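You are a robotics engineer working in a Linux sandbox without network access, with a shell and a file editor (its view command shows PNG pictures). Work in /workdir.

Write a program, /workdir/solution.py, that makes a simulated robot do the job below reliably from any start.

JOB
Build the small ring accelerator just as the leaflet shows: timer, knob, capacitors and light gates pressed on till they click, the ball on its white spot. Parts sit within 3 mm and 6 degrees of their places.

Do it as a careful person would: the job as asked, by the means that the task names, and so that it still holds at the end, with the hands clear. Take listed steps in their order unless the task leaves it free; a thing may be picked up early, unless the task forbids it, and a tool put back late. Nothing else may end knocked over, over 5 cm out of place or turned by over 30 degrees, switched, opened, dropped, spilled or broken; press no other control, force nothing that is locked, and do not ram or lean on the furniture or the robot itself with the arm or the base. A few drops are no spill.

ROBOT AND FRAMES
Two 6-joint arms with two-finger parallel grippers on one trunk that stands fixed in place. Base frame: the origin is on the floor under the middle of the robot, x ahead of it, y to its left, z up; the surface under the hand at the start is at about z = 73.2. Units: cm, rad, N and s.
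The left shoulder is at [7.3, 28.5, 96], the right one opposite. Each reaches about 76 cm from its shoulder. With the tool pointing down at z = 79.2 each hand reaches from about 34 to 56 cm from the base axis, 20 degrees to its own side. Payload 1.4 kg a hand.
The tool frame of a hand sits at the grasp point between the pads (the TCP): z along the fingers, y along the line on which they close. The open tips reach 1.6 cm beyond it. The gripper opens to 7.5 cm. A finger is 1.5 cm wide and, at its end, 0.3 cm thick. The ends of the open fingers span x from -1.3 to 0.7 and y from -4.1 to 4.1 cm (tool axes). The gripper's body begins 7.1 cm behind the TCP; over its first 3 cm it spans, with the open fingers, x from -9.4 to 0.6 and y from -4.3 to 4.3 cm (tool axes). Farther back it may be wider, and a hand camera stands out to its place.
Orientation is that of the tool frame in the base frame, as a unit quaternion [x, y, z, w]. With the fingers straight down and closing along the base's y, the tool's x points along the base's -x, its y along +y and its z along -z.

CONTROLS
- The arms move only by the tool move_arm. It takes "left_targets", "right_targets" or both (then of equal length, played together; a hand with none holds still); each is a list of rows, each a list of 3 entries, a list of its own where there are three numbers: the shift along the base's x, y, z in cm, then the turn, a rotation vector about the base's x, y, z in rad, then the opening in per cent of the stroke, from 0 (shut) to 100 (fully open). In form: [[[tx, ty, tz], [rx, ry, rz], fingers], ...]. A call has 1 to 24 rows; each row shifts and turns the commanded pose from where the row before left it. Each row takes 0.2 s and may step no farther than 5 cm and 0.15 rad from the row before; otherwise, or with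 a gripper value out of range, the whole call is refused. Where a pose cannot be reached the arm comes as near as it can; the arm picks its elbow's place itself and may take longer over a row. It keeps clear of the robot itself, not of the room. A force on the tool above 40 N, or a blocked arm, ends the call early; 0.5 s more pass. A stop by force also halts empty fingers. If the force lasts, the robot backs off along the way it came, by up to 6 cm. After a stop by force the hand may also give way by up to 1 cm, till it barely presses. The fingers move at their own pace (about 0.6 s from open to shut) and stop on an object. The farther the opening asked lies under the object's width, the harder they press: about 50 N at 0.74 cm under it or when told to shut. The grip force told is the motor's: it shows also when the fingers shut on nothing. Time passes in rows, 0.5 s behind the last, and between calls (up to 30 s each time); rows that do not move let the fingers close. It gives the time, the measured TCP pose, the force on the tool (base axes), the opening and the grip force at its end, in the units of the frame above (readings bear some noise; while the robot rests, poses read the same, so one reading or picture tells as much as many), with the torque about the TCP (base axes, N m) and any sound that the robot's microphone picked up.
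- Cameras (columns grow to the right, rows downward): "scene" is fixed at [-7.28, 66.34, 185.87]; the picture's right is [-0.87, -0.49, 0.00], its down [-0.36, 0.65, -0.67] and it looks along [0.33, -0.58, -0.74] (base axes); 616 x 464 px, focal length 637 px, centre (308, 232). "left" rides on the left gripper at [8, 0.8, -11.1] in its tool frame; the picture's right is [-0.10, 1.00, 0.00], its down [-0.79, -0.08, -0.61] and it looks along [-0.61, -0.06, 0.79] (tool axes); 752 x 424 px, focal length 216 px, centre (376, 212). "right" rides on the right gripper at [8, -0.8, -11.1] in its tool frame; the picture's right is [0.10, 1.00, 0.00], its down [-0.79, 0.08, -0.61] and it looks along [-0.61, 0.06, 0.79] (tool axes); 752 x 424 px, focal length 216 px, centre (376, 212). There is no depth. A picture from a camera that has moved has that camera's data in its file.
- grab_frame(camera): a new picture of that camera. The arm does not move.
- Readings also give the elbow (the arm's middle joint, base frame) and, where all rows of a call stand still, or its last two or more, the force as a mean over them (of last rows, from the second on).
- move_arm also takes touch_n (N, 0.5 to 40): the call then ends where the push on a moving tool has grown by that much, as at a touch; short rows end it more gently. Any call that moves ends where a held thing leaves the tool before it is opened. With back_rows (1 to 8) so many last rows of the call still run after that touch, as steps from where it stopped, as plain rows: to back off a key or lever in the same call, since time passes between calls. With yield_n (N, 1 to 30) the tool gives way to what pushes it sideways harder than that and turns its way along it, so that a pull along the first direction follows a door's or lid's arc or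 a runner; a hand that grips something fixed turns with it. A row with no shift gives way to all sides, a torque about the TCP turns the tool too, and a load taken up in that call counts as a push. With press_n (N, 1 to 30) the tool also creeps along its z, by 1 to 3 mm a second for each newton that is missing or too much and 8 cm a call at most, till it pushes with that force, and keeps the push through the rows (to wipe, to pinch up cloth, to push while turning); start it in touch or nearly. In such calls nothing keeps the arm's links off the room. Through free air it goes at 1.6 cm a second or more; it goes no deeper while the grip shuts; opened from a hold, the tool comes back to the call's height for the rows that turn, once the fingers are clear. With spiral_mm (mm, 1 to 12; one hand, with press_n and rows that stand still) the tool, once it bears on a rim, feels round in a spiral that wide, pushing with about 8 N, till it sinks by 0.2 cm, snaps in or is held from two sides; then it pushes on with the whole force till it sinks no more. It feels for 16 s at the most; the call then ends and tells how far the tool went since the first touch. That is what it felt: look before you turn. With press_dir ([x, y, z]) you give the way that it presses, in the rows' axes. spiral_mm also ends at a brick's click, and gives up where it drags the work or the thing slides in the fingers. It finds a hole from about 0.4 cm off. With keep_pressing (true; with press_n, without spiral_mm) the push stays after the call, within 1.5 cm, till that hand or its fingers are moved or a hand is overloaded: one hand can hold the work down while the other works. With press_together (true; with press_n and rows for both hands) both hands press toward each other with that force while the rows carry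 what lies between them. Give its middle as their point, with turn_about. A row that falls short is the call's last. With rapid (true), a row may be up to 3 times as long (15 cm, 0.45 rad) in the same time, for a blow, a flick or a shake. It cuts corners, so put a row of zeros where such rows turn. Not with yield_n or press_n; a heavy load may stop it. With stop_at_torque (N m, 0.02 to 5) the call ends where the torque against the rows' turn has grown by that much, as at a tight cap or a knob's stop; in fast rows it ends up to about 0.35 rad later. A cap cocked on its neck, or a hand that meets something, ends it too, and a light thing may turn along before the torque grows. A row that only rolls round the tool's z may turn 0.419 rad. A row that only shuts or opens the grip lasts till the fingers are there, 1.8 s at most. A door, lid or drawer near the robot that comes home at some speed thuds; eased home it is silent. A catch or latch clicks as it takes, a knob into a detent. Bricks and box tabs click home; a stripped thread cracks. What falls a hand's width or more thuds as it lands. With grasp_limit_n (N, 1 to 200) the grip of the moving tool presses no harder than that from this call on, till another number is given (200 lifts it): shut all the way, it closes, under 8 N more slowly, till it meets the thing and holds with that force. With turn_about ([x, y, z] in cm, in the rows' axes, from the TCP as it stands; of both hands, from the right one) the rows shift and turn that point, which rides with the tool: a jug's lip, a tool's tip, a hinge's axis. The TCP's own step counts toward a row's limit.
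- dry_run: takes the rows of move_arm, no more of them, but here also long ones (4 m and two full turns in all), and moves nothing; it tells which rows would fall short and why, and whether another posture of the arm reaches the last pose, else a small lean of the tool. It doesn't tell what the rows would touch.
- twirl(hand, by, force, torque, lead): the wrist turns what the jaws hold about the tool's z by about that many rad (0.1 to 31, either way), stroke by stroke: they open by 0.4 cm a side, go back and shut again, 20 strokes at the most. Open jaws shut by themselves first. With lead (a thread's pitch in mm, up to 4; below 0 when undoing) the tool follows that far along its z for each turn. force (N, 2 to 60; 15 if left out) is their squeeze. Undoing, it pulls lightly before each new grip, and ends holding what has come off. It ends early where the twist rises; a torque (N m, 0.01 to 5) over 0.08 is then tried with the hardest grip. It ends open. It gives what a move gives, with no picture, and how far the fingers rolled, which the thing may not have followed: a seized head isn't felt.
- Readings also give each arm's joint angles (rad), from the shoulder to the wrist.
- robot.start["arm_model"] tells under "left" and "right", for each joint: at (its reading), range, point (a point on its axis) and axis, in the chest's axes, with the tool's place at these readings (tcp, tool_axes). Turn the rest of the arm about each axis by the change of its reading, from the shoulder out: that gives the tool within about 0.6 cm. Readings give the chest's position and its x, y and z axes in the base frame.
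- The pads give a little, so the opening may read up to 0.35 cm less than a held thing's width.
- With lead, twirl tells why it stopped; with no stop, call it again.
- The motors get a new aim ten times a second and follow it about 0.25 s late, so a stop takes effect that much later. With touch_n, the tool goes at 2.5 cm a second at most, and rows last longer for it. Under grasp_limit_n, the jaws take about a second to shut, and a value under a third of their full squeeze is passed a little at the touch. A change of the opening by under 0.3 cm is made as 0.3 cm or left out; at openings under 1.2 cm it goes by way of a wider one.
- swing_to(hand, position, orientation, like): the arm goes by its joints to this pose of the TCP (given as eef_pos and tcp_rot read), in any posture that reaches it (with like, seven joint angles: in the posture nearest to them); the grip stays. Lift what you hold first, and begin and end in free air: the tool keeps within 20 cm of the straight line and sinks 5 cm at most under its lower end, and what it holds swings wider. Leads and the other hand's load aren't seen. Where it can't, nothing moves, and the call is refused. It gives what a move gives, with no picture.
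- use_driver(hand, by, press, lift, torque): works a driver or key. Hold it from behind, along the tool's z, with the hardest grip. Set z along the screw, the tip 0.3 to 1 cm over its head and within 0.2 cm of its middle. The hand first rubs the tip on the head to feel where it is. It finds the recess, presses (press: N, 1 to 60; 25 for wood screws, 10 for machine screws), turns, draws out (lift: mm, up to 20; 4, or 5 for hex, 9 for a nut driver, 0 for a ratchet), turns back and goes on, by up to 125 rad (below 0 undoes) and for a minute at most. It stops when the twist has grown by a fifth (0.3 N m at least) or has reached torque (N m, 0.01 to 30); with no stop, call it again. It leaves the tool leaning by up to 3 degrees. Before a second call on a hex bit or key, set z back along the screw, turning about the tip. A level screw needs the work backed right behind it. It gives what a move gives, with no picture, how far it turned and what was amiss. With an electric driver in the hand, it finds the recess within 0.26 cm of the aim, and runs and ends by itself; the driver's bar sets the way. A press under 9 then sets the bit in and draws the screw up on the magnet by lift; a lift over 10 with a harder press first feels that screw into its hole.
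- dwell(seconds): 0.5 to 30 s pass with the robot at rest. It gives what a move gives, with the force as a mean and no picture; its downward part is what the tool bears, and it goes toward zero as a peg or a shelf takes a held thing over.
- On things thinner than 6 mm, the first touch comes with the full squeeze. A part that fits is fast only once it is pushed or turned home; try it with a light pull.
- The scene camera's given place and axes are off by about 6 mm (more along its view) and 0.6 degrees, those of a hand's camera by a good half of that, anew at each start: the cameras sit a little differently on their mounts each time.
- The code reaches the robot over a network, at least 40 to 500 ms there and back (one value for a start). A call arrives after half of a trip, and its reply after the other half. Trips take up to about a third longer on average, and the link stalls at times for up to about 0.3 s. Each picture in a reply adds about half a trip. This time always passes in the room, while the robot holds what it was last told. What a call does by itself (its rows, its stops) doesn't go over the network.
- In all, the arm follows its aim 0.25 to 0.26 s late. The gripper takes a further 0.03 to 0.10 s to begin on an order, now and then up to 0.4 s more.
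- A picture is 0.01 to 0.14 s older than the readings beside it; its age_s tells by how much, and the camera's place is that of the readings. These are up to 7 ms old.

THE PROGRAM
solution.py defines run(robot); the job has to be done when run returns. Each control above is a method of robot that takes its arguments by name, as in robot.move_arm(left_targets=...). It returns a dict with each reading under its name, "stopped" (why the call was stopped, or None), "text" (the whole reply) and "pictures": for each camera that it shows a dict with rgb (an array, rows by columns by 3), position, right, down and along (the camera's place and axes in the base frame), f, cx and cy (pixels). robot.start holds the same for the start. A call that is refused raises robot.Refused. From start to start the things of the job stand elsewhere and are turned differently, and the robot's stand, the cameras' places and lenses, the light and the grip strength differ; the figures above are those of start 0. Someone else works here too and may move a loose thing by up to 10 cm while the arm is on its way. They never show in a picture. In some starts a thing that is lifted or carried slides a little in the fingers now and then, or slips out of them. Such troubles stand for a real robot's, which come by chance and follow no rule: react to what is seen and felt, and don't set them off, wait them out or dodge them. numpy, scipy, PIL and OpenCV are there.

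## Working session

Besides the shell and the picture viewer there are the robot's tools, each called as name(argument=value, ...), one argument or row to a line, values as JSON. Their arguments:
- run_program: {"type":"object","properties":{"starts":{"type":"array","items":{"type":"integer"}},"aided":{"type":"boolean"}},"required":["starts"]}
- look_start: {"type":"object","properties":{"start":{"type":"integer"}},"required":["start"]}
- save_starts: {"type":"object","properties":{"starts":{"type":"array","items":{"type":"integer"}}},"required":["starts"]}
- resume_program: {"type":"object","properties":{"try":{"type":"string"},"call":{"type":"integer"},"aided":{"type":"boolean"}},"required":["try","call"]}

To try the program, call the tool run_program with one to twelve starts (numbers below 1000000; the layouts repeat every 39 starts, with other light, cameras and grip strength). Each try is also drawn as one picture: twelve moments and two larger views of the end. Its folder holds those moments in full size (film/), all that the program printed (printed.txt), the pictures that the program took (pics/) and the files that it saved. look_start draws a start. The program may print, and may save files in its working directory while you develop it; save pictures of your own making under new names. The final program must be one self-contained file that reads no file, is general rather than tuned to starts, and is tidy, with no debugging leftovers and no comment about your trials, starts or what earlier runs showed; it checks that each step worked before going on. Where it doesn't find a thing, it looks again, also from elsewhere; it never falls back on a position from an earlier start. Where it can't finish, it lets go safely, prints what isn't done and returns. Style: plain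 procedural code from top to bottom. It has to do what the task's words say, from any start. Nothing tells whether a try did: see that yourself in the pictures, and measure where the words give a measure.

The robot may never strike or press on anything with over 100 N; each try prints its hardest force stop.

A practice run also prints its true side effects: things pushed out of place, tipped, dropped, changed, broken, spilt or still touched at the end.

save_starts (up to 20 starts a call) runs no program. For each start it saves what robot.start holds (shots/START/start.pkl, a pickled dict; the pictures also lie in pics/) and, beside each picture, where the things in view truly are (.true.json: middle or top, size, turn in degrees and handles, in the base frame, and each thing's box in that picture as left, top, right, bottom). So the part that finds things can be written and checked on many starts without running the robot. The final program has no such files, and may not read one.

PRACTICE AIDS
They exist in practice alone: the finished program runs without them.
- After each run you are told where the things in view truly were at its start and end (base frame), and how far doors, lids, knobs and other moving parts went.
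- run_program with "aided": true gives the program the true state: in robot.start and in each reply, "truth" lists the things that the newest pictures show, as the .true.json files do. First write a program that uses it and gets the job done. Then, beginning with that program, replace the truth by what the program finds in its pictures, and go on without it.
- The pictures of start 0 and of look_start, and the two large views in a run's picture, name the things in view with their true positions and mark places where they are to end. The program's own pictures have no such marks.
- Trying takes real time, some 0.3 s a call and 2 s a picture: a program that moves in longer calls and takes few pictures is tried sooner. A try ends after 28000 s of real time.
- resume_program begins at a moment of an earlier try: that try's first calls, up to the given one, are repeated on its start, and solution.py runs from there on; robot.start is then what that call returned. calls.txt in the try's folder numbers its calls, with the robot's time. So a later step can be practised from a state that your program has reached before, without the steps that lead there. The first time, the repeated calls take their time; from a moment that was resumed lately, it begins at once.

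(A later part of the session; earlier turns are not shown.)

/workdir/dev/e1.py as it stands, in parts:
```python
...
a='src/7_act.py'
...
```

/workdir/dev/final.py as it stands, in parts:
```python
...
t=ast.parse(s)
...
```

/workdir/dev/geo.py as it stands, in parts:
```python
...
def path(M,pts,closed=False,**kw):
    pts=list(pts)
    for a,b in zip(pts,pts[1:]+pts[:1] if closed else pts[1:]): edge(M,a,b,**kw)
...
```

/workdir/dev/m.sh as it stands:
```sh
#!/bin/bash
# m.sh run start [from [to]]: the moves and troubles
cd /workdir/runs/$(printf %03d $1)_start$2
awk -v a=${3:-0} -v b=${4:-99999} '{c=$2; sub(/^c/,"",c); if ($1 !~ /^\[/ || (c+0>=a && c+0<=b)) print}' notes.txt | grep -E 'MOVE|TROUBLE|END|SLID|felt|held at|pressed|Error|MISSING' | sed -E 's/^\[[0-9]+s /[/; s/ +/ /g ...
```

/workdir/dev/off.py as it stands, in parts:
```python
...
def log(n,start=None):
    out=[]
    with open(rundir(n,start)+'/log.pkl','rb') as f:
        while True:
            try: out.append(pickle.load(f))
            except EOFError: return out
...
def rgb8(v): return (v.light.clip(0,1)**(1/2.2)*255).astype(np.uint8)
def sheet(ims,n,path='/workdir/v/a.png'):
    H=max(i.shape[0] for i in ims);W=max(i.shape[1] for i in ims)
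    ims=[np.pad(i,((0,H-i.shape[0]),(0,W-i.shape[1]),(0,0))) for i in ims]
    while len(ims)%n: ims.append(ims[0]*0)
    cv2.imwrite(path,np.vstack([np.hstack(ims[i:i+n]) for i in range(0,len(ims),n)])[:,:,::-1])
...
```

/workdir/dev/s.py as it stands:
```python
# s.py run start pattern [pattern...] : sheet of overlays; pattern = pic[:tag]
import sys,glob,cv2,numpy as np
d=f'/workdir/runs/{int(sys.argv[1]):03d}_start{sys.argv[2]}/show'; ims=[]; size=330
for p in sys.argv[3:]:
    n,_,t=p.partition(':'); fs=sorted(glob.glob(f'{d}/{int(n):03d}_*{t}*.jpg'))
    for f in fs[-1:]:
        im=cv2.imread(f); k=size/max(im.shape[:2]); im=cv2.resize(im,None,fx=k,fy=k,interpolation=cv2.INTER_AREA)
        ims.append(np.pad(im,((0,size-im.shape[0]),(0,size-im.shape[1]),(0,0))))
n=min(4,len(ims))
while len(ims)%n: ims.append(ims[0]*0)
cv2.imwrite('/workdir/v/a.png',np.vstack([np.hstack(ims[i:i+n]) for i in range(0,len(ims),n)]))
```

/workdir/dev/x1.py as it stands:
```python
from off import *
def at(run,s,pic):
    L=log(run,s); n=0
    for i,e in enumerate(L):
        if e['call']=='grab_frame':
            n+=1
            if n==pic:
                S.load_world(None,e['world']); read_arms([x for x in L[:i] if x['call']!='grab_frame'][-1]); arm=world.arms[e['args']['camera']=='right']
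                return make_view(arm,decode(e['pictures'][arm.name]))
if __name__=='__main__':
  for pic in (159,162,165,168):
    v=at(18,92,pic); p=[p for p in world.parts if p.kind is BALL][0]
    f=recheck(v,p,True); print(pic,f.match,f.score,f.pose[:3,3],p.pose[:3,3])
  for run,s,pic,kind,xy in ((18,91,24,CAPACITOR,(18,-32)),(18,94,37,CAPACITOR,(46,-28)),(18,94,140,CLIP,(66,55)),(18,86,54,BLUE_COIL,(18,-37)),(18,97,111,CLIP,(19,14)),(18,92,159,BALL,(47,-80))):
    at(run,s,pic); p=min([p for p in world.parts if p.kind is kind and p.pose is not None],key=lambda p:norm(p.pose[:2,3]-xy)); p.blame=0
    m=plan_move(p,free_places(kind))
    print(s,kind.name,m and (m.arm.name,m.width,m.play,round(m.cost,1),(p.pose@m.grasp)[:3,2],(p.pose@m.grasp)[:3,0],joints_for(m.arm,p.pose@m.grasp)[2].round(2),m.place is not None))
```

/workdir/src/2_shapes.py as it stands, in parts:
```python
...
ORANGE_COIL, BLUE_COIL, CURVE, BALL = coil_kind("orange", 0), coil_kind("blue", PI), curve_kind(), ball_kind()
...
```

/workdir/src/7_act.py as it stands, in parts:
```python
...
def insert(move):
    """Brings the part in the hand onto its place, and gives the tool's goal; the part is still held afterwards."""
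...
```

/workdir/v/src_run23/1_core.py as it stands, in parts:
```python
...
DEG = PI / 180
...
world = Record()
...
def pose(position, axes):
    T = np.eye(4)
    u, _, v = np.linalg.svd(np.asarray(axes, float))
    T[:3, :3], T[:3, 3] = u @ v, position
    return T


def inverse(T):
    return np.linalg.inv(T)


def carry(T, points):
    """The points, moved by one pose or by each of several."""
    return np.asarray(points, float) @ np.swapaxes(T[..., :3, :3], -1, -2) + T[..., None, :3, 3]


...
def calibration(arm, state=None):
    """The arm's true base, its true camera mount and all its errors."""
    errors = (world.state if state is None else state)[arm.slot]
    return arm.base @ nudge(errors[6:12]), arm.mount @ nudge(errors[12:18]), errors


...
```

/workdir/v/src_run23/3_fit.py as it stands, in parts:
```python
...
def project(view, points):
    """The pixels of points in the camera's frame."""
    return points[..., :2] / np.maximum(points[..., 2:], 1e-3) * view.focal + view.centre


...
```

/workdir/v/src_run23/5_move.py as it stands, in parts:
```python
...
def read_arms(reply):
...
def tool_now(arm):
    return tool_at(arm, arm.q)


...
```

```bash
cd /workdir; ls runs | tail -20; dev/m.sh 25 30 | head -40; dev/m.sh 25 108 | head -30; dev/m.sh 25 98 | head -30; cat dev/ps.py
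```

```text
022_start25
022_start26
022_start27
022_start28
023_start29
023_start30
023_start31
023_start32
023_start33
023_start34
023_start35
023_start36
023_start37
023_start38
025_start108
025_start111
025_start30
025_start33
025_start98
025_start99
[c52 p24] TROUBLE no grasp suits the part [[69.0, -16.3,]]
[c56 p25] TROUBLE no grasp suits the part [[69.0, -16.3,]]
[c58 p25] MOVE ball right [68.3 -15.9] (np.int64(1), np.int64(2)) 1.0 36.0
[c60 p26] TROUBLE the grasp does not suit the part as it lies [[69.0, -16.3,]]
[c192 p83] TROUBLE not found [[69.0, -16.3,]]
[c197 p85] TROUBLE no grasp suits the part [[69.0, -16.3,]]
[c201 p86] TROUBLE no grasp suits the part [[69.0, -16.3,]]
[c205 p87] TROUBLE no grasp suits the part [[69.0, -16.3,]]
[c337 p144] TROUBLE not found [[69.0, -16.3,]]
[c340 p145] MOVE ball right [68.3 -16.2] (np.int64(1), np.int64(2)) 1.0 35.4
[c342 p146] TROUBLE the grasp does not suit the part as it lies [[69.0, -16.3,]]
[c346 p147] TROUBLE no grasp suits the part [[69.0, -16.3,]]
[c350 p148] TROUBLE no grasp suits the part [[69.0, -16.3,]]
[c376 p160] TROUBLE no grasp suits the part [[69.0, -16.3,]]
[c378 p160] MOVE ball right [68.3 -16.2] (np.int64(1), np.int64(2)) 1.0 36.0
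[c380 p161] TROUBLE the grasp does not suit the part as it lies [[69.0, -16.3,]]
[c384 p162] TROUBLE no grasp suits the part [[69.0, -16.3,]]
[c516 p219] TROUBLE not found [[69.0, -16.3,]]
[c521 p221] TROUBLE no grasp suits the part [[69.0, -16.3,]]
[c527 p221] END cpu 59.9 MB 338
[c52 p24] TROUBLE no grasp suits the part [[69.0, -16.3,]]
[c56 p25] TROUBLE no grasp suits the part [[69.0, -16.3,]]
[c60 p26] TROUBLE no grasp suits the part [[69.0, -16.3,]]
[c86 p36] TROUBLE no grasp suits the part [[69.0, -16.3,]]
[c90 p37] TROUBLE no grasp suits the part [[69.0, -16.3,]]
[c94 p38] TROUBLE no grasp suits the part [[69.0, -16.3,]]
[c230 p95] TROUBLE not found [[69.0, -16.3,]]
[c235 p97] TROUBLE no grasp suits the part [[69.0, -16.3,]]
[c239 p98] TROUBLE no grasp suits the part [[69.0, -16.3,]]
[c243 p99] TROUBLE no grasp suits the part [[69.0, -16.3,]]
[c273 p111] TROUBLE no grasp suits the part [[69.0, -16.3,]]
[c301 p123] TROUBLE no grasp suits the part [[69.0, -16.3,]]
[c323 p132] MOVE ball right [68.3 -13.7] (np.int64(1), np.int64(2)) 1.0 36.0
[c325 p133] TROUBLE the part is not where it was [[69.0, -16.3,]]
[c483 p201] TROUBLE not found [[69.0, -16.3,]]
[c487 p201] END cpu 54.0 MB 338
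[c51 p23] MOVE ball right [45.0 -76.3] (np.int64(1), np.int64(0)) 1.0 4.2
[c53 p24] SLID est [45.1 -76.5] [[45.4, -76.4,]]
[c66 p25] TROUBLE the fingers have not shut on the part [[82.2, -104.5, 0.7]]
[c71 p25] MOVE ball right [45.1 -76.5] (np.int64(1), np.int64(1)) 1.0 6.3
[c73 p26] TROUBLE the part is not where it was []
[c137 p54] MOVE ball right [52.3 -57.7] (np.int64(1), np.int64(0)) 1.0 4.3
[c139 p55] TROUBLE the part is not where it was []
[c263 p112] TROUBLE not found []
[c380 p166] TROUBLE not found []
[c497 p220] TROUBLE not found []
[c615 p274] TROUBLE not found []
[c736 p328] END cpu 79.8 MB 338
# ps.py run start first count [step] [crop] : sheet of the program's own pictures
import sys,glob,cv2,json,numpy as np
d=f'/workdir/runs/{int(sys.argv[1]):03d}_start{sys.argv[2]}/pics'
fs=sorted(glob.glob(d+'/*.png'),key=lambda f:int(f.split('/')[-1].split('_')[0]))
num=lambda f:int(f.split('/')[-1].split('_')[0])
if ',' in sys.argv[3]: fs=[f for f in fs if num(f) in map(int,sys.argv[3].strip(',').split(','))]
else: fs=[f for f in fs if num(f)>=int(sys.argv[3])][::int(sys.argv[5]) if len(sys.argv)>5 else 1][:int(sys.argv[4])]
ims=[]; n=3 if len(fs)>4 else 2
for f in fs:
    im=cv2.imread(f)[::-1,::-1].copy(); j=json.load(open(f[:-3]+'json'))
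    if n==3: im=cv2.resize(im,None,fx=.66,fy=.66,interpolation=cv2.INTER_AREA)
    cv2.putText(im,f"{num(f)} {np.round(j['position']).astype(int)}",(4,16),0,.5,(0,255,255),1); ims.append(im)
while len(ims)%n: ims.append(ims[0]*0)
cv2.imwrite('/workdir/v/a.png',np.vstack([np.hstack(ims[i:i+n]) for i in range(0,len(ims),n)]))
```

```bash
cd /workdir; python dev/ps.py 25 30 24,25,26,85; ls runs/025_start30/show | head; grep -n "" runs/025_start98/notes.txt | sed -n '/c51 /,/c67 /p' | cut -c1-200
```

```text
001_0001_search.jpg
002_0002_search.jpg
003_0003_board.jpg
004_0004_board.jpg
005_0005_board.jpg
006_0006_board.jpg
007_0007_board.jpg
008_0008_board.jpg
009_0009_search.jpg
010_0010_board.jpg
39:[122s c51 p23] learn right mat 0.93 59 chi 0.3 [ 35.65 -29.37   0.  ]
40:[122s c51 p23] learn right mat 0.94 55 chi 20.3 [ 35.56 -29.63   0.  ]
41:[122s c51 p23] learn right mat 0.95 91 chi 44.9 [ 35.86 -29.77  -0.  ]
42:[122s c51 p23] learn right mat 0.96 74 chi 2.4 [ 35.85 -29.78  -0.  ]
43:[122s c51 p23] learn left mat 0.9 148 chi 34.6 [ 35.95 -29.39  -0.  ]
44:[122s c51 p23] learn left mat 0.93 98 chi 14.2 [ 35.98 -29.3   -0.  ]
45:[122s c51 p23] learn left mat 0.93 124 chi 10.3 [ 36.01 -29.29  -0.  ]
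46:[122s c51 p23] learn left mat 0.93 56 chi 6.7 [ 36.05 -29.28  -0.  ]
47:[122s c51 p23] learn right mat 0.98 55 chi 1.8 [ 36.05 -29.27  -0.  ]
48:[122s c51 p23] learn right mat 0.98 60 chi 82.7 [ 36.21 -29.21  -0.  ]
49:[122s c51 p23] learn right mat 0.96 80 chi 70.6 [ 36.19 -29.24  -0.  ]
50:[122s c51 p23] learn right mat 0.9 101 chi 27.8 [ 36.05 -29.35  -0.  ]
51:[122s c51 p23] learn right mat 0.94 98 chi 36.4 [ 36.1  -29.42  -0.  ]
52:[122s c51 p23] learn right mat 0.95 67 chi 3.3 [ 36.09 -29.41  -0.  ]
53:[122s c51 p23] learn right mat 0.97 55 chi 16.4 [ 36.11 -29.43  -0.  ]
54:[123s c51 p23] learn left mat 0.92 102 chi 3.8 [ 36.12 -29.42  -0.  ]
55:[123s c51 p23] learn left mat 0.87 102 chi 5.6 [ 36.13 -29.42  -0.  ]
56:[123s c51 p23] learn left mat 0.95 116 chi 0.4 [ 36.13 -29.42  -0.  ]
57:[123s c51 p23] learn left mat 0.95 113 chi 1.3 [ 36.13 -29.42  -0.  ]
58:[123s c51 p23] learn left mat 0.89 111 chi 0.4 [ 36.13 -29.42  -0.  ]
59:[123s c51 p23] learn left mat 0.89 104 chi 2.2 [ 36.13 -29.42  -0.  ]
60:[123s c51 p23] seen blue coil [ 23.1  -55.75  75.17] 1.22 0.7
61:[123s c51 p23] seen blue coil [ 23.1  -55.75  75.16] 1.22 0.7
62:[124s c51 p23] seen blue coil [ 23.1  -55.75  75.17] 1.22 0.7
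63:[124s c51 p23] seen blue coil [ 23.1  -55.75  75.16] 1.22 0.7
64:[124s c51 p23] found blue coil [ 23.1  -55.75  75.16] 0.7
65:[124s c51 p23] seen orange coil [ 39.31 -59.45  75.16] 1.05 0.75
66:[124s c51 p23] found orange coil [ 39.31 -59.45  75.16] 0.75
67:[124s c51 p23] seen timer [ 22.88 -70.44  74.4 ] 1.12 0.73
68:[124s c51 p23] found timer [ 22.88 -70.44  74.4 ] 0.73
69:[124s c51 p23] seen capacitor [ 39.3  -69.58  74.09] 1.27 0.88
70:[124s c51 p23] seen capacitor [ 47.2  -63.97  74.19] 1.2 0.86
71:[124s c51 p23] found capacitor [ 39.3  -69.58  74.09] 0.88
72:[124s c51 p23] found capacitor [ 47.2  -63.97  74.19] 0.86
73:[125s c51 p23] seen track curve [31.66  1.26 74.36] 0.89 0.8
74:[125s c51 p23] seen track curve [39.3   1.97 74.39] 1.27 0.93
75:[125s c51 p23] seen track curve [50.    4.06 74.41] 1.29 0.91
76:[125s c51 p23] found track curve [39.3   1.97 74.39] 0.93
77:[125s c51 p23] found track curve [50.    4.06 74.41] 0.91
78:[125s c51 p23] found track curve [31.66  1.26 74.36] 0.8
79:[125s c51 p23] seen track curve [22.88 -0.02 74.38] 1.26 0.92
80:[125s c51 p23] found track curve [22.88 -0.02 74.38] 0.92
81:[125s c51 p23] seen lock clip [20.75 14.75 74.4 ] 1.18 0.77
82:[125s c51 p23] seen lock clip [30.14 16.08 74.38] 1.21 0.8
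83:[125s c51 p23] found lock clip [30.14 16.08 74.38] 0.8
84:[125s c51 p23] found lock clip [20.75 14.75 74.4 ] 0.77
85:[125s c51 p23] seen lock clip [35.93 14.56 74.39] 1.02 0.85
86:[125s c51 p23] seen lock clip [47.75 17.57 74.39] 1.26 0.91
87:[125s c51 p23] found lock clip [47.75 17.57 74.39] 0.91
88:[125s c51 p23] found lock clip [35.93 14.56 74.39] 0.85
89:[126s c51 p23] seen lock clip [53.61 21.36 74.2 ] 1.18 0.83
90:[126s c51 p23] seen lock clip [58.33  7.78 74.19] 1.1 0.81
91:[126s c51 p23] found lock clip [53.61 21.36 74.2 ] 0.83
92:[126s c51 p23] found lock clip [58.33  7.78 74.19] 0.81
93:[126s c51 p23] seen green disc [ 47.95 -71.53  73.5 ] 1.22 0.88
94:[126s c51 p23] found green disc [ 47.95 -71.53  73.5 ] 0.88
95:[126s c51 p23] seen light gate [ 36.64 -77.28  73.84] 1.02 0.73
96:[126s c51 p23] found light gate [ 36.64 -77.28  73.84] 0.73
97:[127s c51 p23] seen light gate [ 54.38 -66.24  73.82] 1.02 0.73
98:[127s c51 p23] found light gate [ 54.38 -66.24  73.82] 0.73
99:[127s c51 p23] seen knob [ 50.53 -58.21  74.05] 1.26 0.63
100:[127s c51 p23] seen knob [ 50.39 -57.66  74.05] 1.24 0.8
101:[127s c51 p23] found knob [ 50.39 -57.66  74.05] 0.8
102:[127s c51 p23] seen ball [ 45.06 -76.32  73.89] 1.31 0.79
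103:[127s c51 p23] found ball [ 45.06 -76.32  73.89] 0.79
104:[127s c51 p23] CHECKPOINT 51
105:[128s c51 p23] MOVE ball right [ 45.06 -76.32  73.89] (np.int64(1), np.int64(0)) 1.0 4.2 [ 0.43 -0.25 -0.87]
106:[137s c53 p24] learn right mat 0.98 40 chi 6.7 [ 36.14 -29.42  -0.  ]
107:[137s c53 p24]   recheck capacitor False 0.9 0.75 [ 1.95 -0.99 -1.93  0.34  0.07 -0.72]
108:[137s c53 p24]   recheck green disc False 0.93 0.74 [ 1.61 -1.34 -0.04  0.16 -0.53 -6.77]
109:[137s c53 p24]   recheck light gate False 0.75 0.75 [ 0.43 -1.48 -0.6  -2.35 -0.76 -1.  ]
110:[137s c53 p24]   recheck ball True 0.84 0.83 [ 0.57 -2.01 -0.24  0.    0.    0.01]
111:[137s c53 p24] SLID est [ 45.12 -76.52  73.87] [[45.4, -76.4, 73.9]]
112:[137s c53 p24]    settle [-2.53 -5.44  0.    0.21  0.09  0.05]
113:[138s c54 p24]    lower [ -1.08  -0.91 -57.53   0.33   0.14   0.02] lag [0. 0. 0.] [-1.4  2.6 -0.3]
114:[139s c55 p24]    lower [  0.71   0.96 -50.19  -0.5    0.07   0.17] lag [ 0.75  0.89 -0.73] [ 4.  -4.   0.1]
115:[140s c56 p24]    lower [  1.54  -0.72 -37.88  -0.13  -0.17  -0.23] lag [2.3  0.25 3.57] [ 2.4 -3.6 -0.1]
116:[141s c57 p24]    lower [ -0.49  -0.13 -35.07   0.28   0.15  -0.34] lag [ 1.76  0.05 -1.58] [-2.4  2.5  1. ]
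117:[142s c58 p24]    lower [  0.98   0.24 -28.43   0.07  -0.04   0.1 ] lag [ 2.72  0.27 -2.95] [ 0.3 -0.4  0.1]
118:[143s c59 p24]    lower [  0.75  -1.61 -19.23  -0.06  -0.14  -0.02] lag [ 3.45 -1.3  -1.71] [-4.5  4.1  0.7]
119:[144s c60 p24]    lower [ 0.86 -0.1  -8.07 -0.38 -0.39  0.09] lag [ 4.36 -1.4   1.4 ] [-2.4  2.3  0. ]
120:[146s c62 p25]    refit 0.84 0.72 [ 0.66 -0.72 -0.93  0.   -0.    0.03] free -0.16 [ 0.22 -0.62 -0.69  0.    0.    0.05]
121:[146s c62 p25]    settle [ 1.62 -1.55 -1.27  0.1   0.05 -0.03]
122:[147s c63 p25]    settle [-0.9   1.71 -3.59  0.5   0.36 -0.02]
123:[149s c65 p25]   shut 0.0 44.4 [2.3  1.02 4.26 0.   0.21 0.41]
124:[151s c66 p25] TEXT ['heard: thud, thud']
125:[151s c66 p25] TROUBLE the fingers have not shut on the part [[82.2, -104.5, 0.7]]
126:[155s c69 p25]    rise [ 0.58 -0.7  -1.53 -0.27 -0.21 -0.01] lag [ 0.61 -0.66  3.46] [-0.5  0.3  0.1]
127:[156s c70 p25]    rise [  0.22  -0.01 -10.93  -0.31  -0.25  -0.01] lag [ 0.87 -0.7   4.48] [ 0.9  0.2 -1.8]
128:[157s c71 p25]    rise [ -0.71   0.92 -23.31   0.07   0.18  -0.05] lag [0.16 0.18 2.  ] [ 4.1 -5.  -1.3]
129:[157s c71 p25] MOVE ball right [ 45.19 -76.59  73.77] (np.int64(1), np.int64(1)) 1.0 6.36 [ 0.45 -0.45 -0.77]
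130:[162s c73 p26] learn right mat 1.0 34 chi 12.9 [ 36.15 -29.45  -0.  ]
131:[162s c73 p26]   recheck capacitor False 0.89 0.74 [-0.19  2.   -0.33  0.08  0.42  1.08]
132:[162s c73 p26]   recheck green disc False 0.93 0.68 [ 0.1   1.77  0.1  -0.14 -0.03  6.39]
133:[162s c73 p26]   recheck light gate False 0.74 0.68 [-2.53 -0.84 -2.25  3.3   0.64  0.07]
134:[162s c73 p26]   recheck light gate False 0.81 0.7 [ 0.49  1.67 -0.14  1.82  0.08  1.57]
135:[162s c73 p26]   recheck ball True 0.0 0.11 [ 0.83 -2.47  0.02  0.    0.    0.  ]
136:[162s c73 p26] TROUBLE the part is not where it was []
137:[185s c85 p31] seen ball [ 50.21 -58.64  73.91] 0.69 0.79
138:[185s c85 p31] seen ball [ 50.21 -58.64  73.91] 0.69 0.79
139:[185s c85 p31] seen ball [ 50.21 -58.64  73.91] 0.69 0.79
140:[185s c85 p31] seen ball [ 50.21 -58.64  73.91] 0.69 0.79
141:[305s c137 p54] seen ball [ 52.33 -57.73  73.9 ] 0.94 0.67
142:[305s c137 p54] found ball [ 52.33 -57.73  73.9 ] 0.67
143:[305s c137 p54] MOVE ball right [ 52.33 -57.73  73.9 ] (np.int64(1), np.int64(0)) 1.0 4.3 [ 0.34 -0.   -0.94]
144:[309s c139 p55] learn right mat 0.99 65 chi 18.9 [ 36.16 -29.45  -0.  ]
145:[309s c139 p55]   recheck capacitor False 0.93 0.89 [ 0.24 -7.89  1.2  -1.05 -0.11 -1.16]
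146:[309s c139 p55]   recheck green disc False 0.93 0.64 [ 0.08 -8.03 -0.13  0.15  0.45 -5.85]
147:[309s c139 p55]   recheck light gate False 0.81 0.65 [ 1.18 -6.7   0.74  0.29  0.16 -0.44]
148:[309s c139 p55]   recheck knob False 0.91 0.76 [ 2.16 -5.82  0.07  0.2  -0.03  0.02]
149:[309s c139 p55]   recheck ball True 0.31 0.4 [-3.44  0.19 -0.09 -0.   -0.   -0.  ]
150:[309s c139 p55] TROUBLE the part is not where it was []
151:[573s c263 p112] TROUBLE not found []
152:[807s c380 p166] TROUBLE not found []
153:[1059s c497 p220] TROUBLE not found []
154:[1322s c615 p274] TROUBLE not found []
155:[1586s c732 p328] seen ball [40.46 31.54 73.7 ] 0.85 0.72
156:[1586s c732 p328] found ball [40.46 31.54 73.7 ] 0.72
157:[1593s c736 p328] END cpu 79.86 MB 338
```

View /workdir/v/a.png

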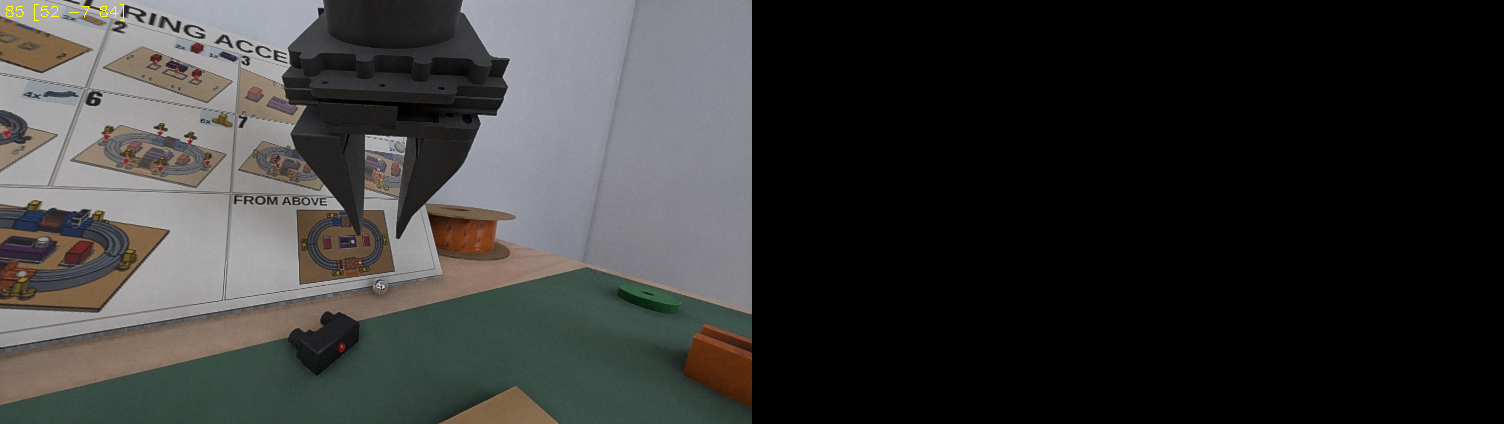

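```bash
cd /workdir; python - <<'E'
import glob,re
rows=[]
for d in sorted(glob.glob('runs/0[12][0-9]_start*')):
    try: L=open(d+'/notes.txt').read().split('\n')
    except: continue
    ball=False
    for i,l in enumerate(L):
        if ' MOVE ' in l: ball='MOVE ball' in l; mv=l
        if ball and '  shut ' in l:
            m=re.search(r'shut (\S+) (\S+) \[(.*)\]',l); v=[float(x) for x in m.group(3).split()]
            p=re.search(r'MOVE ball \w+ \[(.*?)\]',mv).group(1).split()
            rows.append((d[5:],float(m.group(1)),v[0],v[2],p))
import numpy as np
print(len(rows)); a=np.array([r[2:4] for r in rows]); print(a.mean(0),a.std(0))
for r in rows:
    if r[1]<1.2 or r[3]<-1.8 or abs(r[2])>2: print(r)
print(np.round([r[1] for r in rows],2))
E
cd dev; cat > x8.py <<'E'
from x1 import *
for s,pics in ((30,(24,25,26,85,146)),(108,(24,25,26,36,95))):
  for pic in pics:
    v=at(25,s,pic); p=[p for p in world.parts if p.kind is BALL][0]
    if p.pose is None: continue
    print(s,pic,world.leaflet[:2,3],np.arctan2(world.leaflet[1,0],world.leaflet[0,0])/DEG,p.pose[:3,3],carry(inverse(world.leaflet),[p.pose[:3,3]])[0,:2])
E
python x8.py
```

```text
30 24 [69.  -3.5] 0.0 [ 68.79 -16.02  73.69] [ -0.21 -12.52]
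30 25 [69.  -3.5] 0.0 [ 68.51 -16.02  73.69] [ -0.49 -12.52]
30 26 [69.  -3.5] 0.0 [ 68.38 -15.93  73.68] [ -0.62 -12.43]
30 85 [69.  -3.5] 0.0 [ 68.88 -15.6   73.71] [ -0.12 -12.1 ]
30 146 [69.  -3.5] 0.0 [ 68.3  -16.25  73.68] [ -0.7  -12.75]
108 24 [69.  -3.5] 0.0 [ 68.57 -16.34  73.69] [ -0.43 -12.84]
108 25 [69.  -3.5] 0.0 [ 68.64 -16.13  73.67] [ -0.36 -12.63]
108 26 [69.  -3.5] 0.0 [ 68.47 -16.12  73.69] [ -0.53 -12.62]
108 36 [69.  -3.5] 0.0 [ 69.11 -14.18  73.73] [  0.11 -10.68]Traceback (most recent call last):
  File "<stdin>", line 10, in <module>
ValueError: could not convert string to float: '-6.24]'
```

```bash
cd /workdir; python - <<'E'
import glob,re
rows=[]
for d in sorted(glob.glob('runs/0[12][0-9]_start*')):
    try: L=open(d+'/notes.txt').read().split('\n')
    except: continue
    ball=False
    for i,l in enumerate(L):
        if ' MOVE ' in l: ball='MOVE ball' in l; mv=l
        if ball and '  shut ' in l:
            m=re.search(r'shut (\S+) (\S+) \[(.*?)\]',l); v=[float(x) for x in m.group(3).split()]
            if len(v)!=6: continue
            p=re.search(r'MOVE ball \w+ \[(.*?)\]',mv).group(1).split()
            rows.append((d[5:],float(m.group(1)),v[0],v[2],p))
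import numpy as np
print(len(rows)); a=np.array([r[2:4] for r in rows]); print(a.mean(0),a.std(0))
for r in rows:
    if r[1]<1.2 or r[3]<-1.8 or abs(r[2])>2: print(r)
print(np.round([r[1] for r in rows],2))
E
```

```text
105
[0.06333333 0.59638095] [0.93889263 1.14750921]
('016_start10', 1.19, 0.68, 0.62, ['17.28', '-62.95', '73.87'])
('016_start40', 1.2, -0.35, -1.81, ['52.66', '-31.42', '73.89'])
('016_start54', 1.21, -0.39, -2.08, ['46.27', '-44.41', '73.92'])
('017_start39', 1.21, 2.34, 0.84, ['46.41', '-80.78', '73.89'])
('017_start41', 1.19, 0.3, -0.27, ['39.22', '-5.09', '76.82'])
('017_start41', 1.19, 0.88, 0.49, ['39.22', '-5.09', '76.82'])
('017_start41', 1.19, -1.04, -1.13, ['39.26', '-5.03', '76.79'])
('017_start42', 1.18, 0.5, 1.12, ['30.78', '-26.21', '76.82'])
('017_start45', 1.19, -1.1, 0.16, ['26.62', '-10.23', '76.82'])
('017_start48', 1.18, 1.09, 2.33, ['57.19', '-67.29', '73.9'])
('017_start48', 1.18, 0.56, 1.24, ['48.66', '-23.57', '76.88'])
('017_start48', 1.18, -0.72, 0.85, ['48.96', '-23.58', '76.82'])
('017_start48', 1.18, 0.56, 1.71, ['48.96', '-23.58', '76.82'])
('017_start48', 1.18, 0.65, 1.84, ['48.74', '-23.64', '76.78'])
('017_start48', 1.18, -0.95, 2.54, ['48.96', '-23.58', '76.82'])
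('018_start97', 1.19, 1.09, -0.05, ['31.53', '-64.24', '73.88'])
('020_start171', 1.19, 0.2, -0.52, ['45.49', '-44.88', '73.89'])
('020_start88', 1.17, 0.58, 4.06, ['28.15', '-27.15', '76.79'])
('022_start118', 1.18, 0.13, 0.64, ['52.66', '-31.17', '73.9'])
('022_start21', 1.19, 0.94, 0.87, ['58.17', '-74.81', '73.71'])
('022_start210', 1.19, 0.25, -0.68, ['45.53', '-44.81', '73.89'])
('022_start25', 1.16, -0.78, 2.01, ['27.45', '-38.75', '76.8'])
('025_start111', 1.16, -0.58, -0.17, ['51.88', '-82.15', '73.72'])
('025_start33', 1.22, 2.38, 0.66, ['51.69', '-82.26', '73.68'])
('025_start98', 0.0, 2.3, 4.26, ['45.06', '-76.32', '73.89'])
('025_start99', 1.19, -0.9, -0.56, ['57.85', '-74.49', '73.69'])
('025_start99', 0.0, -4.36, -0.97, ['63.9', '-11.33', '73.69'])
[1.22 1.21 1.22 1.2  1.2  1.22 1.21 1.2  1.19 1.21 1.22 1.2  1.21 1.21
 1.21 1.21 1.21 1.21 1.2  1.2  1.2  1.19 1.19 1.19 1.21 1.21 1.21 1.21
 1.18 1.2  1.2  1.2  1.2  1.2  1.2  1.2  1.22 1.22 1.22 1.22 1.19 1.21
 1.21 1.21 1.21 1.21 1.21 1.21 1.21 1.21 1.21 1.21 1.18 1.18 1.18 1.18
 1.18 1.18 1.2  1.2  1.22 1.2  1.2  1.2  1.21 1.23 1.21 1.22 1.19 1.21
 1.22 1.23 1.19 1.2  1.2  1.2  1.2  1.22 1.22 1.2  1.2  1.17 1.18 1.21
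 1.21 1.19 1.19 1.22 1.22 1.21 1.2  1.16 1.2  1.2  1.22 1.2  1.16 1.22
 1.22 1.22 1.22 1.22 0.   1.19 0.  ]
```

```bash
cd /workdir/dev; cat > x9.py <<'E'
from x1 import *
L=log(25,98)
v=at(25,98,25); arm=v.arm
p=[p for p in world.parts if p.kind is BALL][0]
print(p.pose[:3,3])
for i in range(59,68):
    e=L[i]
    if e['call']=='grab_frame': print(i,'pic'); continue
    read_arms(e); T=tool_now(arm)
    tb=[t['centre'] for t in e.get('truth') or [] if t['name']=='running ball']
    print(i,e['call'],np.round(e['args'].get('right_targets',[[[0]]])[0][0],2),'tip',carry(T,[(0.6,0,1.55)])[0],'ball in tool',carry(inverse(T),[p.pose[:3,3]+[0.066,-0.07,-0.09]])[0],arm.opening,arm.force,arm.q[2].round(2),tb)
E
python x9.py; cd ..; python dev/s.py 25 98 25:grasp 24:hover; python - <<'E'
import sys; sys.path.insert(0,'/workdir/dev')
from x1 import *
v=at(25,98,25)
im=rgb8(v); c=project(v,carry(inverse(calibration(v.arm)[1]),[(0,0,1.3)]))[0].astype(int)
im=im[c[1]-45:c[1]+45,c[0]-60:c[0]+60]
cv2.imwrite('/workdir/v/b.png',cv2.resize(im,None,fx=7,fy=7,interpolation=cv2.INTER_CUBIC)[::-1,::-1,::-1])
E
```

```text
[ 45.12 -76.52  73.87]
59 move_arm [ 0.09  0.01 -0.8 ] tip [ 44.67 -76.15  75.22] ball in tool [ 0.74 -0.13  3.13] 2.39 [-4.5  4.1  0.7] 0.69 [[45.4, -76.4, 73.9]]
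60 move_arm [ 0.07 -0.17 -0.8 ] tip [ 44.66 -76.29  74.1 ] ball in tool [0.23 0.   2.14] 2.39 [-2.4  2.3  0. ] 0.66 [[45.4, -76.4, 73.9]]
61 move_arm [ 0.08 -0.03 -0.81] tip [ 44.66 -76.23  73.33] ball in tool [-0.17 -0.05  1.49] 2.39 [ 0.7 -0.8 -0.3] 0.72 [[45.4, -76.4, 73.9]]
62 pic
63 move_arm [ 0.16 -0.15 -0.12] tip [ 44.92 -76.57  73.57] ball in tool [0.28 0.11 1.49] 2.39 [-1.1  1.2  0. ] 0.69 [[45.4, -76.4, 73.9]]
64 move_arm [-0.09  0.17 -0.36] tip [ 44.95 -76.39  73.09] ball in tool [-0.01 -0.05  1.1 ] 2.39 [ 1.6 -1.5  0.2] 0.65 [[45.4, -76.4, 73.9]]
65 move_arm [0. 0. 0.] tip [ 44.88 -76.29  72.72] ball in tool [-0.28 -0.1   0.84] 0.0 [ 0.6 -1.2 -0.1] 0.67 [[67.7, -91.4, 1.6]]
66 move_arm [0. 0. 0.] tip [ 44.85 -76.26  72.69] ball in tool [-0.33 -0.11  0.83] 2.39 [ 0.8 -0.8  0.2] 0.68 [[82.2, -104.5, 0.7]]
67 dwell [0] tip [ 44.85 -76.26  72.69] ball in tool [-0.33 -0.11  0.83] 2.39 [-0.5  0.  -0.2] 0.68 [[78.7, -108.7, 0.7]]
```

View /workdir/v/b.png

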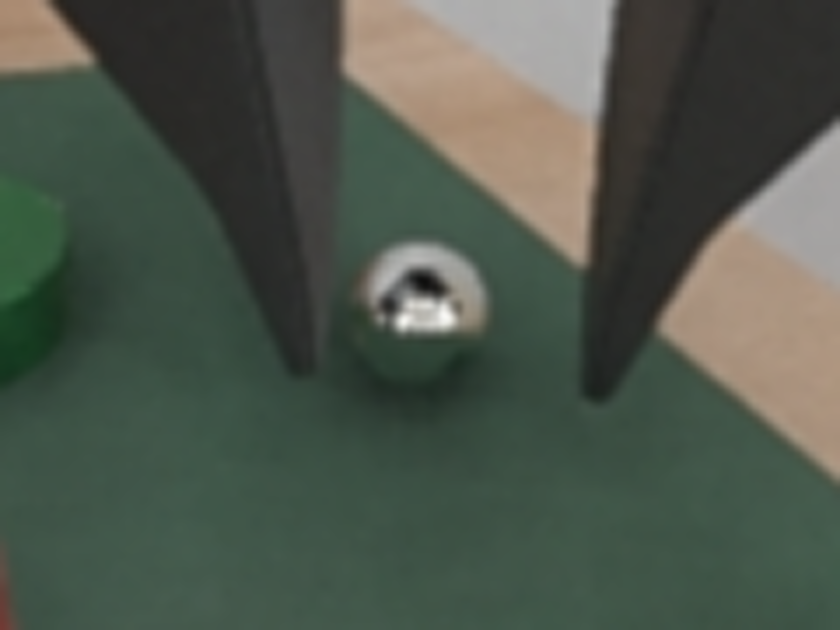

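```bash
cd /workdir/dev; cat > x9.py <<'E'
from x1 import *
ims=[]
for s,pic in ((30,24),(30,26),(30,146),(108,36),(108,25),(108,96)):
    v=at(25,s,pic); b=np.array([68.6,-16.1,73.7])
    im=rgb8(v); c=project(v,carry(inverse(v.pose),[b]))[0].astype(int)
    print(s,pic,v.pose[:3,3],c)
    im=np.pad(im,((60,60),(60,60),(0,0)))[c[1]+60-35:c[1]+60+35,c[0]+60-50:c[0]+60+50]
    ims.append(cv2.resize(im,None,fx=5,fy=5,interpolation=cv2.INTER_CUBIC)[::-1,::-1])
sheet(ims,3)
E
python x9.py
```

```text
30 24 [ 52.8  -20.98  87.33] [377 129]
30 26 [ 52.8  -16.46  80.29] [372 136]
30 146 [ 53.84 -16.77  83.44] [376 130]
108 36 [ 52.82 -18.8   86.18] [450 130]
108 25 [ 52.73 -21.14  86.6 ] [377 134]
108 96 [ 50.8  -39.94  87.64] [597 154]
```

View /workdir/v/a.png

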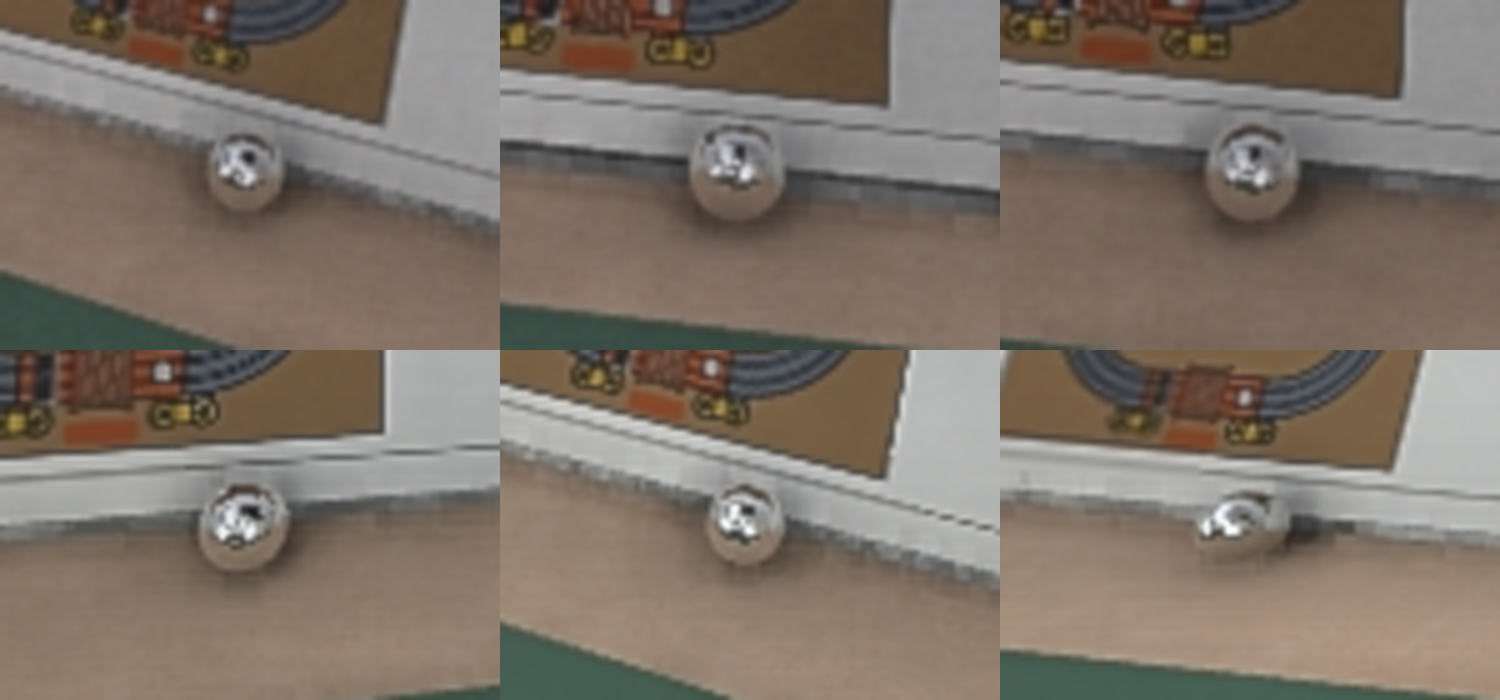

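```bash
cd /workdir; cat dev/ed.py; sed -n '/^def may_lie_at/,/^def shows/p' src/4_find.py; sed -n '/^def collect/,$p' src/4_find.py
```

```text
def sub(f,a,b,n=1):
    f='/workdir/'+f; s=open(f).read(); assert a in s,(f,a); open(f,'w').write(s.replace(a,b) if n==0 else s.replace(a,b,n))
def between(f,a,b,new):
    """replace from the start of a up to (not including) b"""
    f='/workdir/'+f; s=open(f).read(); i=s.index(a); j=len(s) if b is None else s.index(b,i+1); open(f,'w').write(s[:i]+new+s[j:])
def may_lie_at(x, y):
    """Whether a part can lie there, on the table before or between the fixtures."""
    front, back, right, left = world.mat
    cell = ((np.array([x, y]) - RELIEF_CORNER) / GRAIN).astype(int).clip(0, np.subtract(RELIEF_SIZE, 1))
    return front - 3 < x < back + 20 and right - 3.5 < y < left + 6 + 0.4 * (x - front) and (world.fixed[tuple(cell)] < 77 or x < back)


def in_sight(eye, spot, heights=None):
    """Whether the fixtures, or all things in a relief, leave the view from the eye to a spot free."""
    return headroom(world.fixed if heights is None else heights, np.linspace(eye, spot + 3 * unit(eye - spot), 30, axis=-2)) > 0


def sightings(view, kind, steepness):
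    """Parts of a kind that the view shows apart from the known ones, at no flatter an angle than this."""
    # A part that has been dropped may lie on others, and is looked for where its colour stands out from theirs.
    plain = []
    if kind.name in world.upset and kind in (CLIP, GATE, BALL):
        plain = [BLUE_COIL, ORANGE_COIL] + [CURVE, TIMER, CAPACITOR] * (kind is CLIP)
    evidence = evidence_of(kind_mask(view, kind), covered(view, [known for known in surroundings(view) if known[0] not in plain]))
    _, _, boxes, centres = cv2.connectedComponentsWithStats(
        cv2.morphologyEx((evidence == 1).astype(np.uint8), cv2.MORPH_CLOSE, np.ones((3, 3))))
    found = []
    for (_, _, width, height, area), centre in zip(boxes[1:], centres[1:]):
        spot = point_under(view, centre, MAT_TOP + 1)
        ray = spot - view.pose[:3, 3]
        scale = view.focal / (ray @ view.pose[:3, 2])
        if -unit(ray)[2] < steepness or scale < 9 * steepness - 1.5 or not may_lie_at(*spot[:2]):
            continue
        size = kind.radius * scale
        if 0.25 < area / size ** 2 < 12 and in_sight(view.pose[:3, 3], spot):
            reach = int(0.3 * size + abs(max(width, height) / 2 - 0.8 * size)) + 2
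            fit = search_part(view, kind, evidence, centre, reach, [gripper_screen(view)], kind.name in world.upset)
            if fit and fit.match > 0.5 and fit.score > 0.3:
                show("seen_" + kind.colour, view, kind.shape, Record(pose=inverse(view.pose) @ fit.pose, score=fit.match))
                found.append(fit)
    return found


def shows(view, spot):
def collect(views, kind):
    """Gives poses to those parts of a kind that have none, as far as the views show them."""
    for steepness, least in ((0.8, 0.72), (0.62, 0.68), (0.62, 0.55), (0.4, 0.55)):
        for view in views:
            missing = [part for part in lost_parts() if part.kind is kind]
            if not missing:
                return
            fits = [fit for fit in sightings(view, kind, steepness)
                    if all(norm(middle_of(kind, fit.pose) - spot) > 2 for spot in missing[0].doubted)]
            for fit in fits:
                fit.match = agreement(views, kind, fit.pose)
                note("seen", kind.name, middle_of(kind, fit.pose), round(fit.merit, 2), round(fit.match, 2))
            for part, fit in zip(missing, sorted((fit for fit in fits if fit.match > least), key=lambda fit: -fit.match)):
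                middle = middle_of(kind, fit.pose)
                if all(other.pose is None or norm(middle_of(other.kind, other.pose) - middle) > 1.5 for other in world.parts):
                    part.pose, part.doubt, part.top_known = fit.pose, fit.doubt, 0.0
                    if part.last is None or norm(middle - part.last) > 2:
                        part.blame = 0
                    note("found", kind.name, middle_of(kind, fit.pose), fit.match)
```

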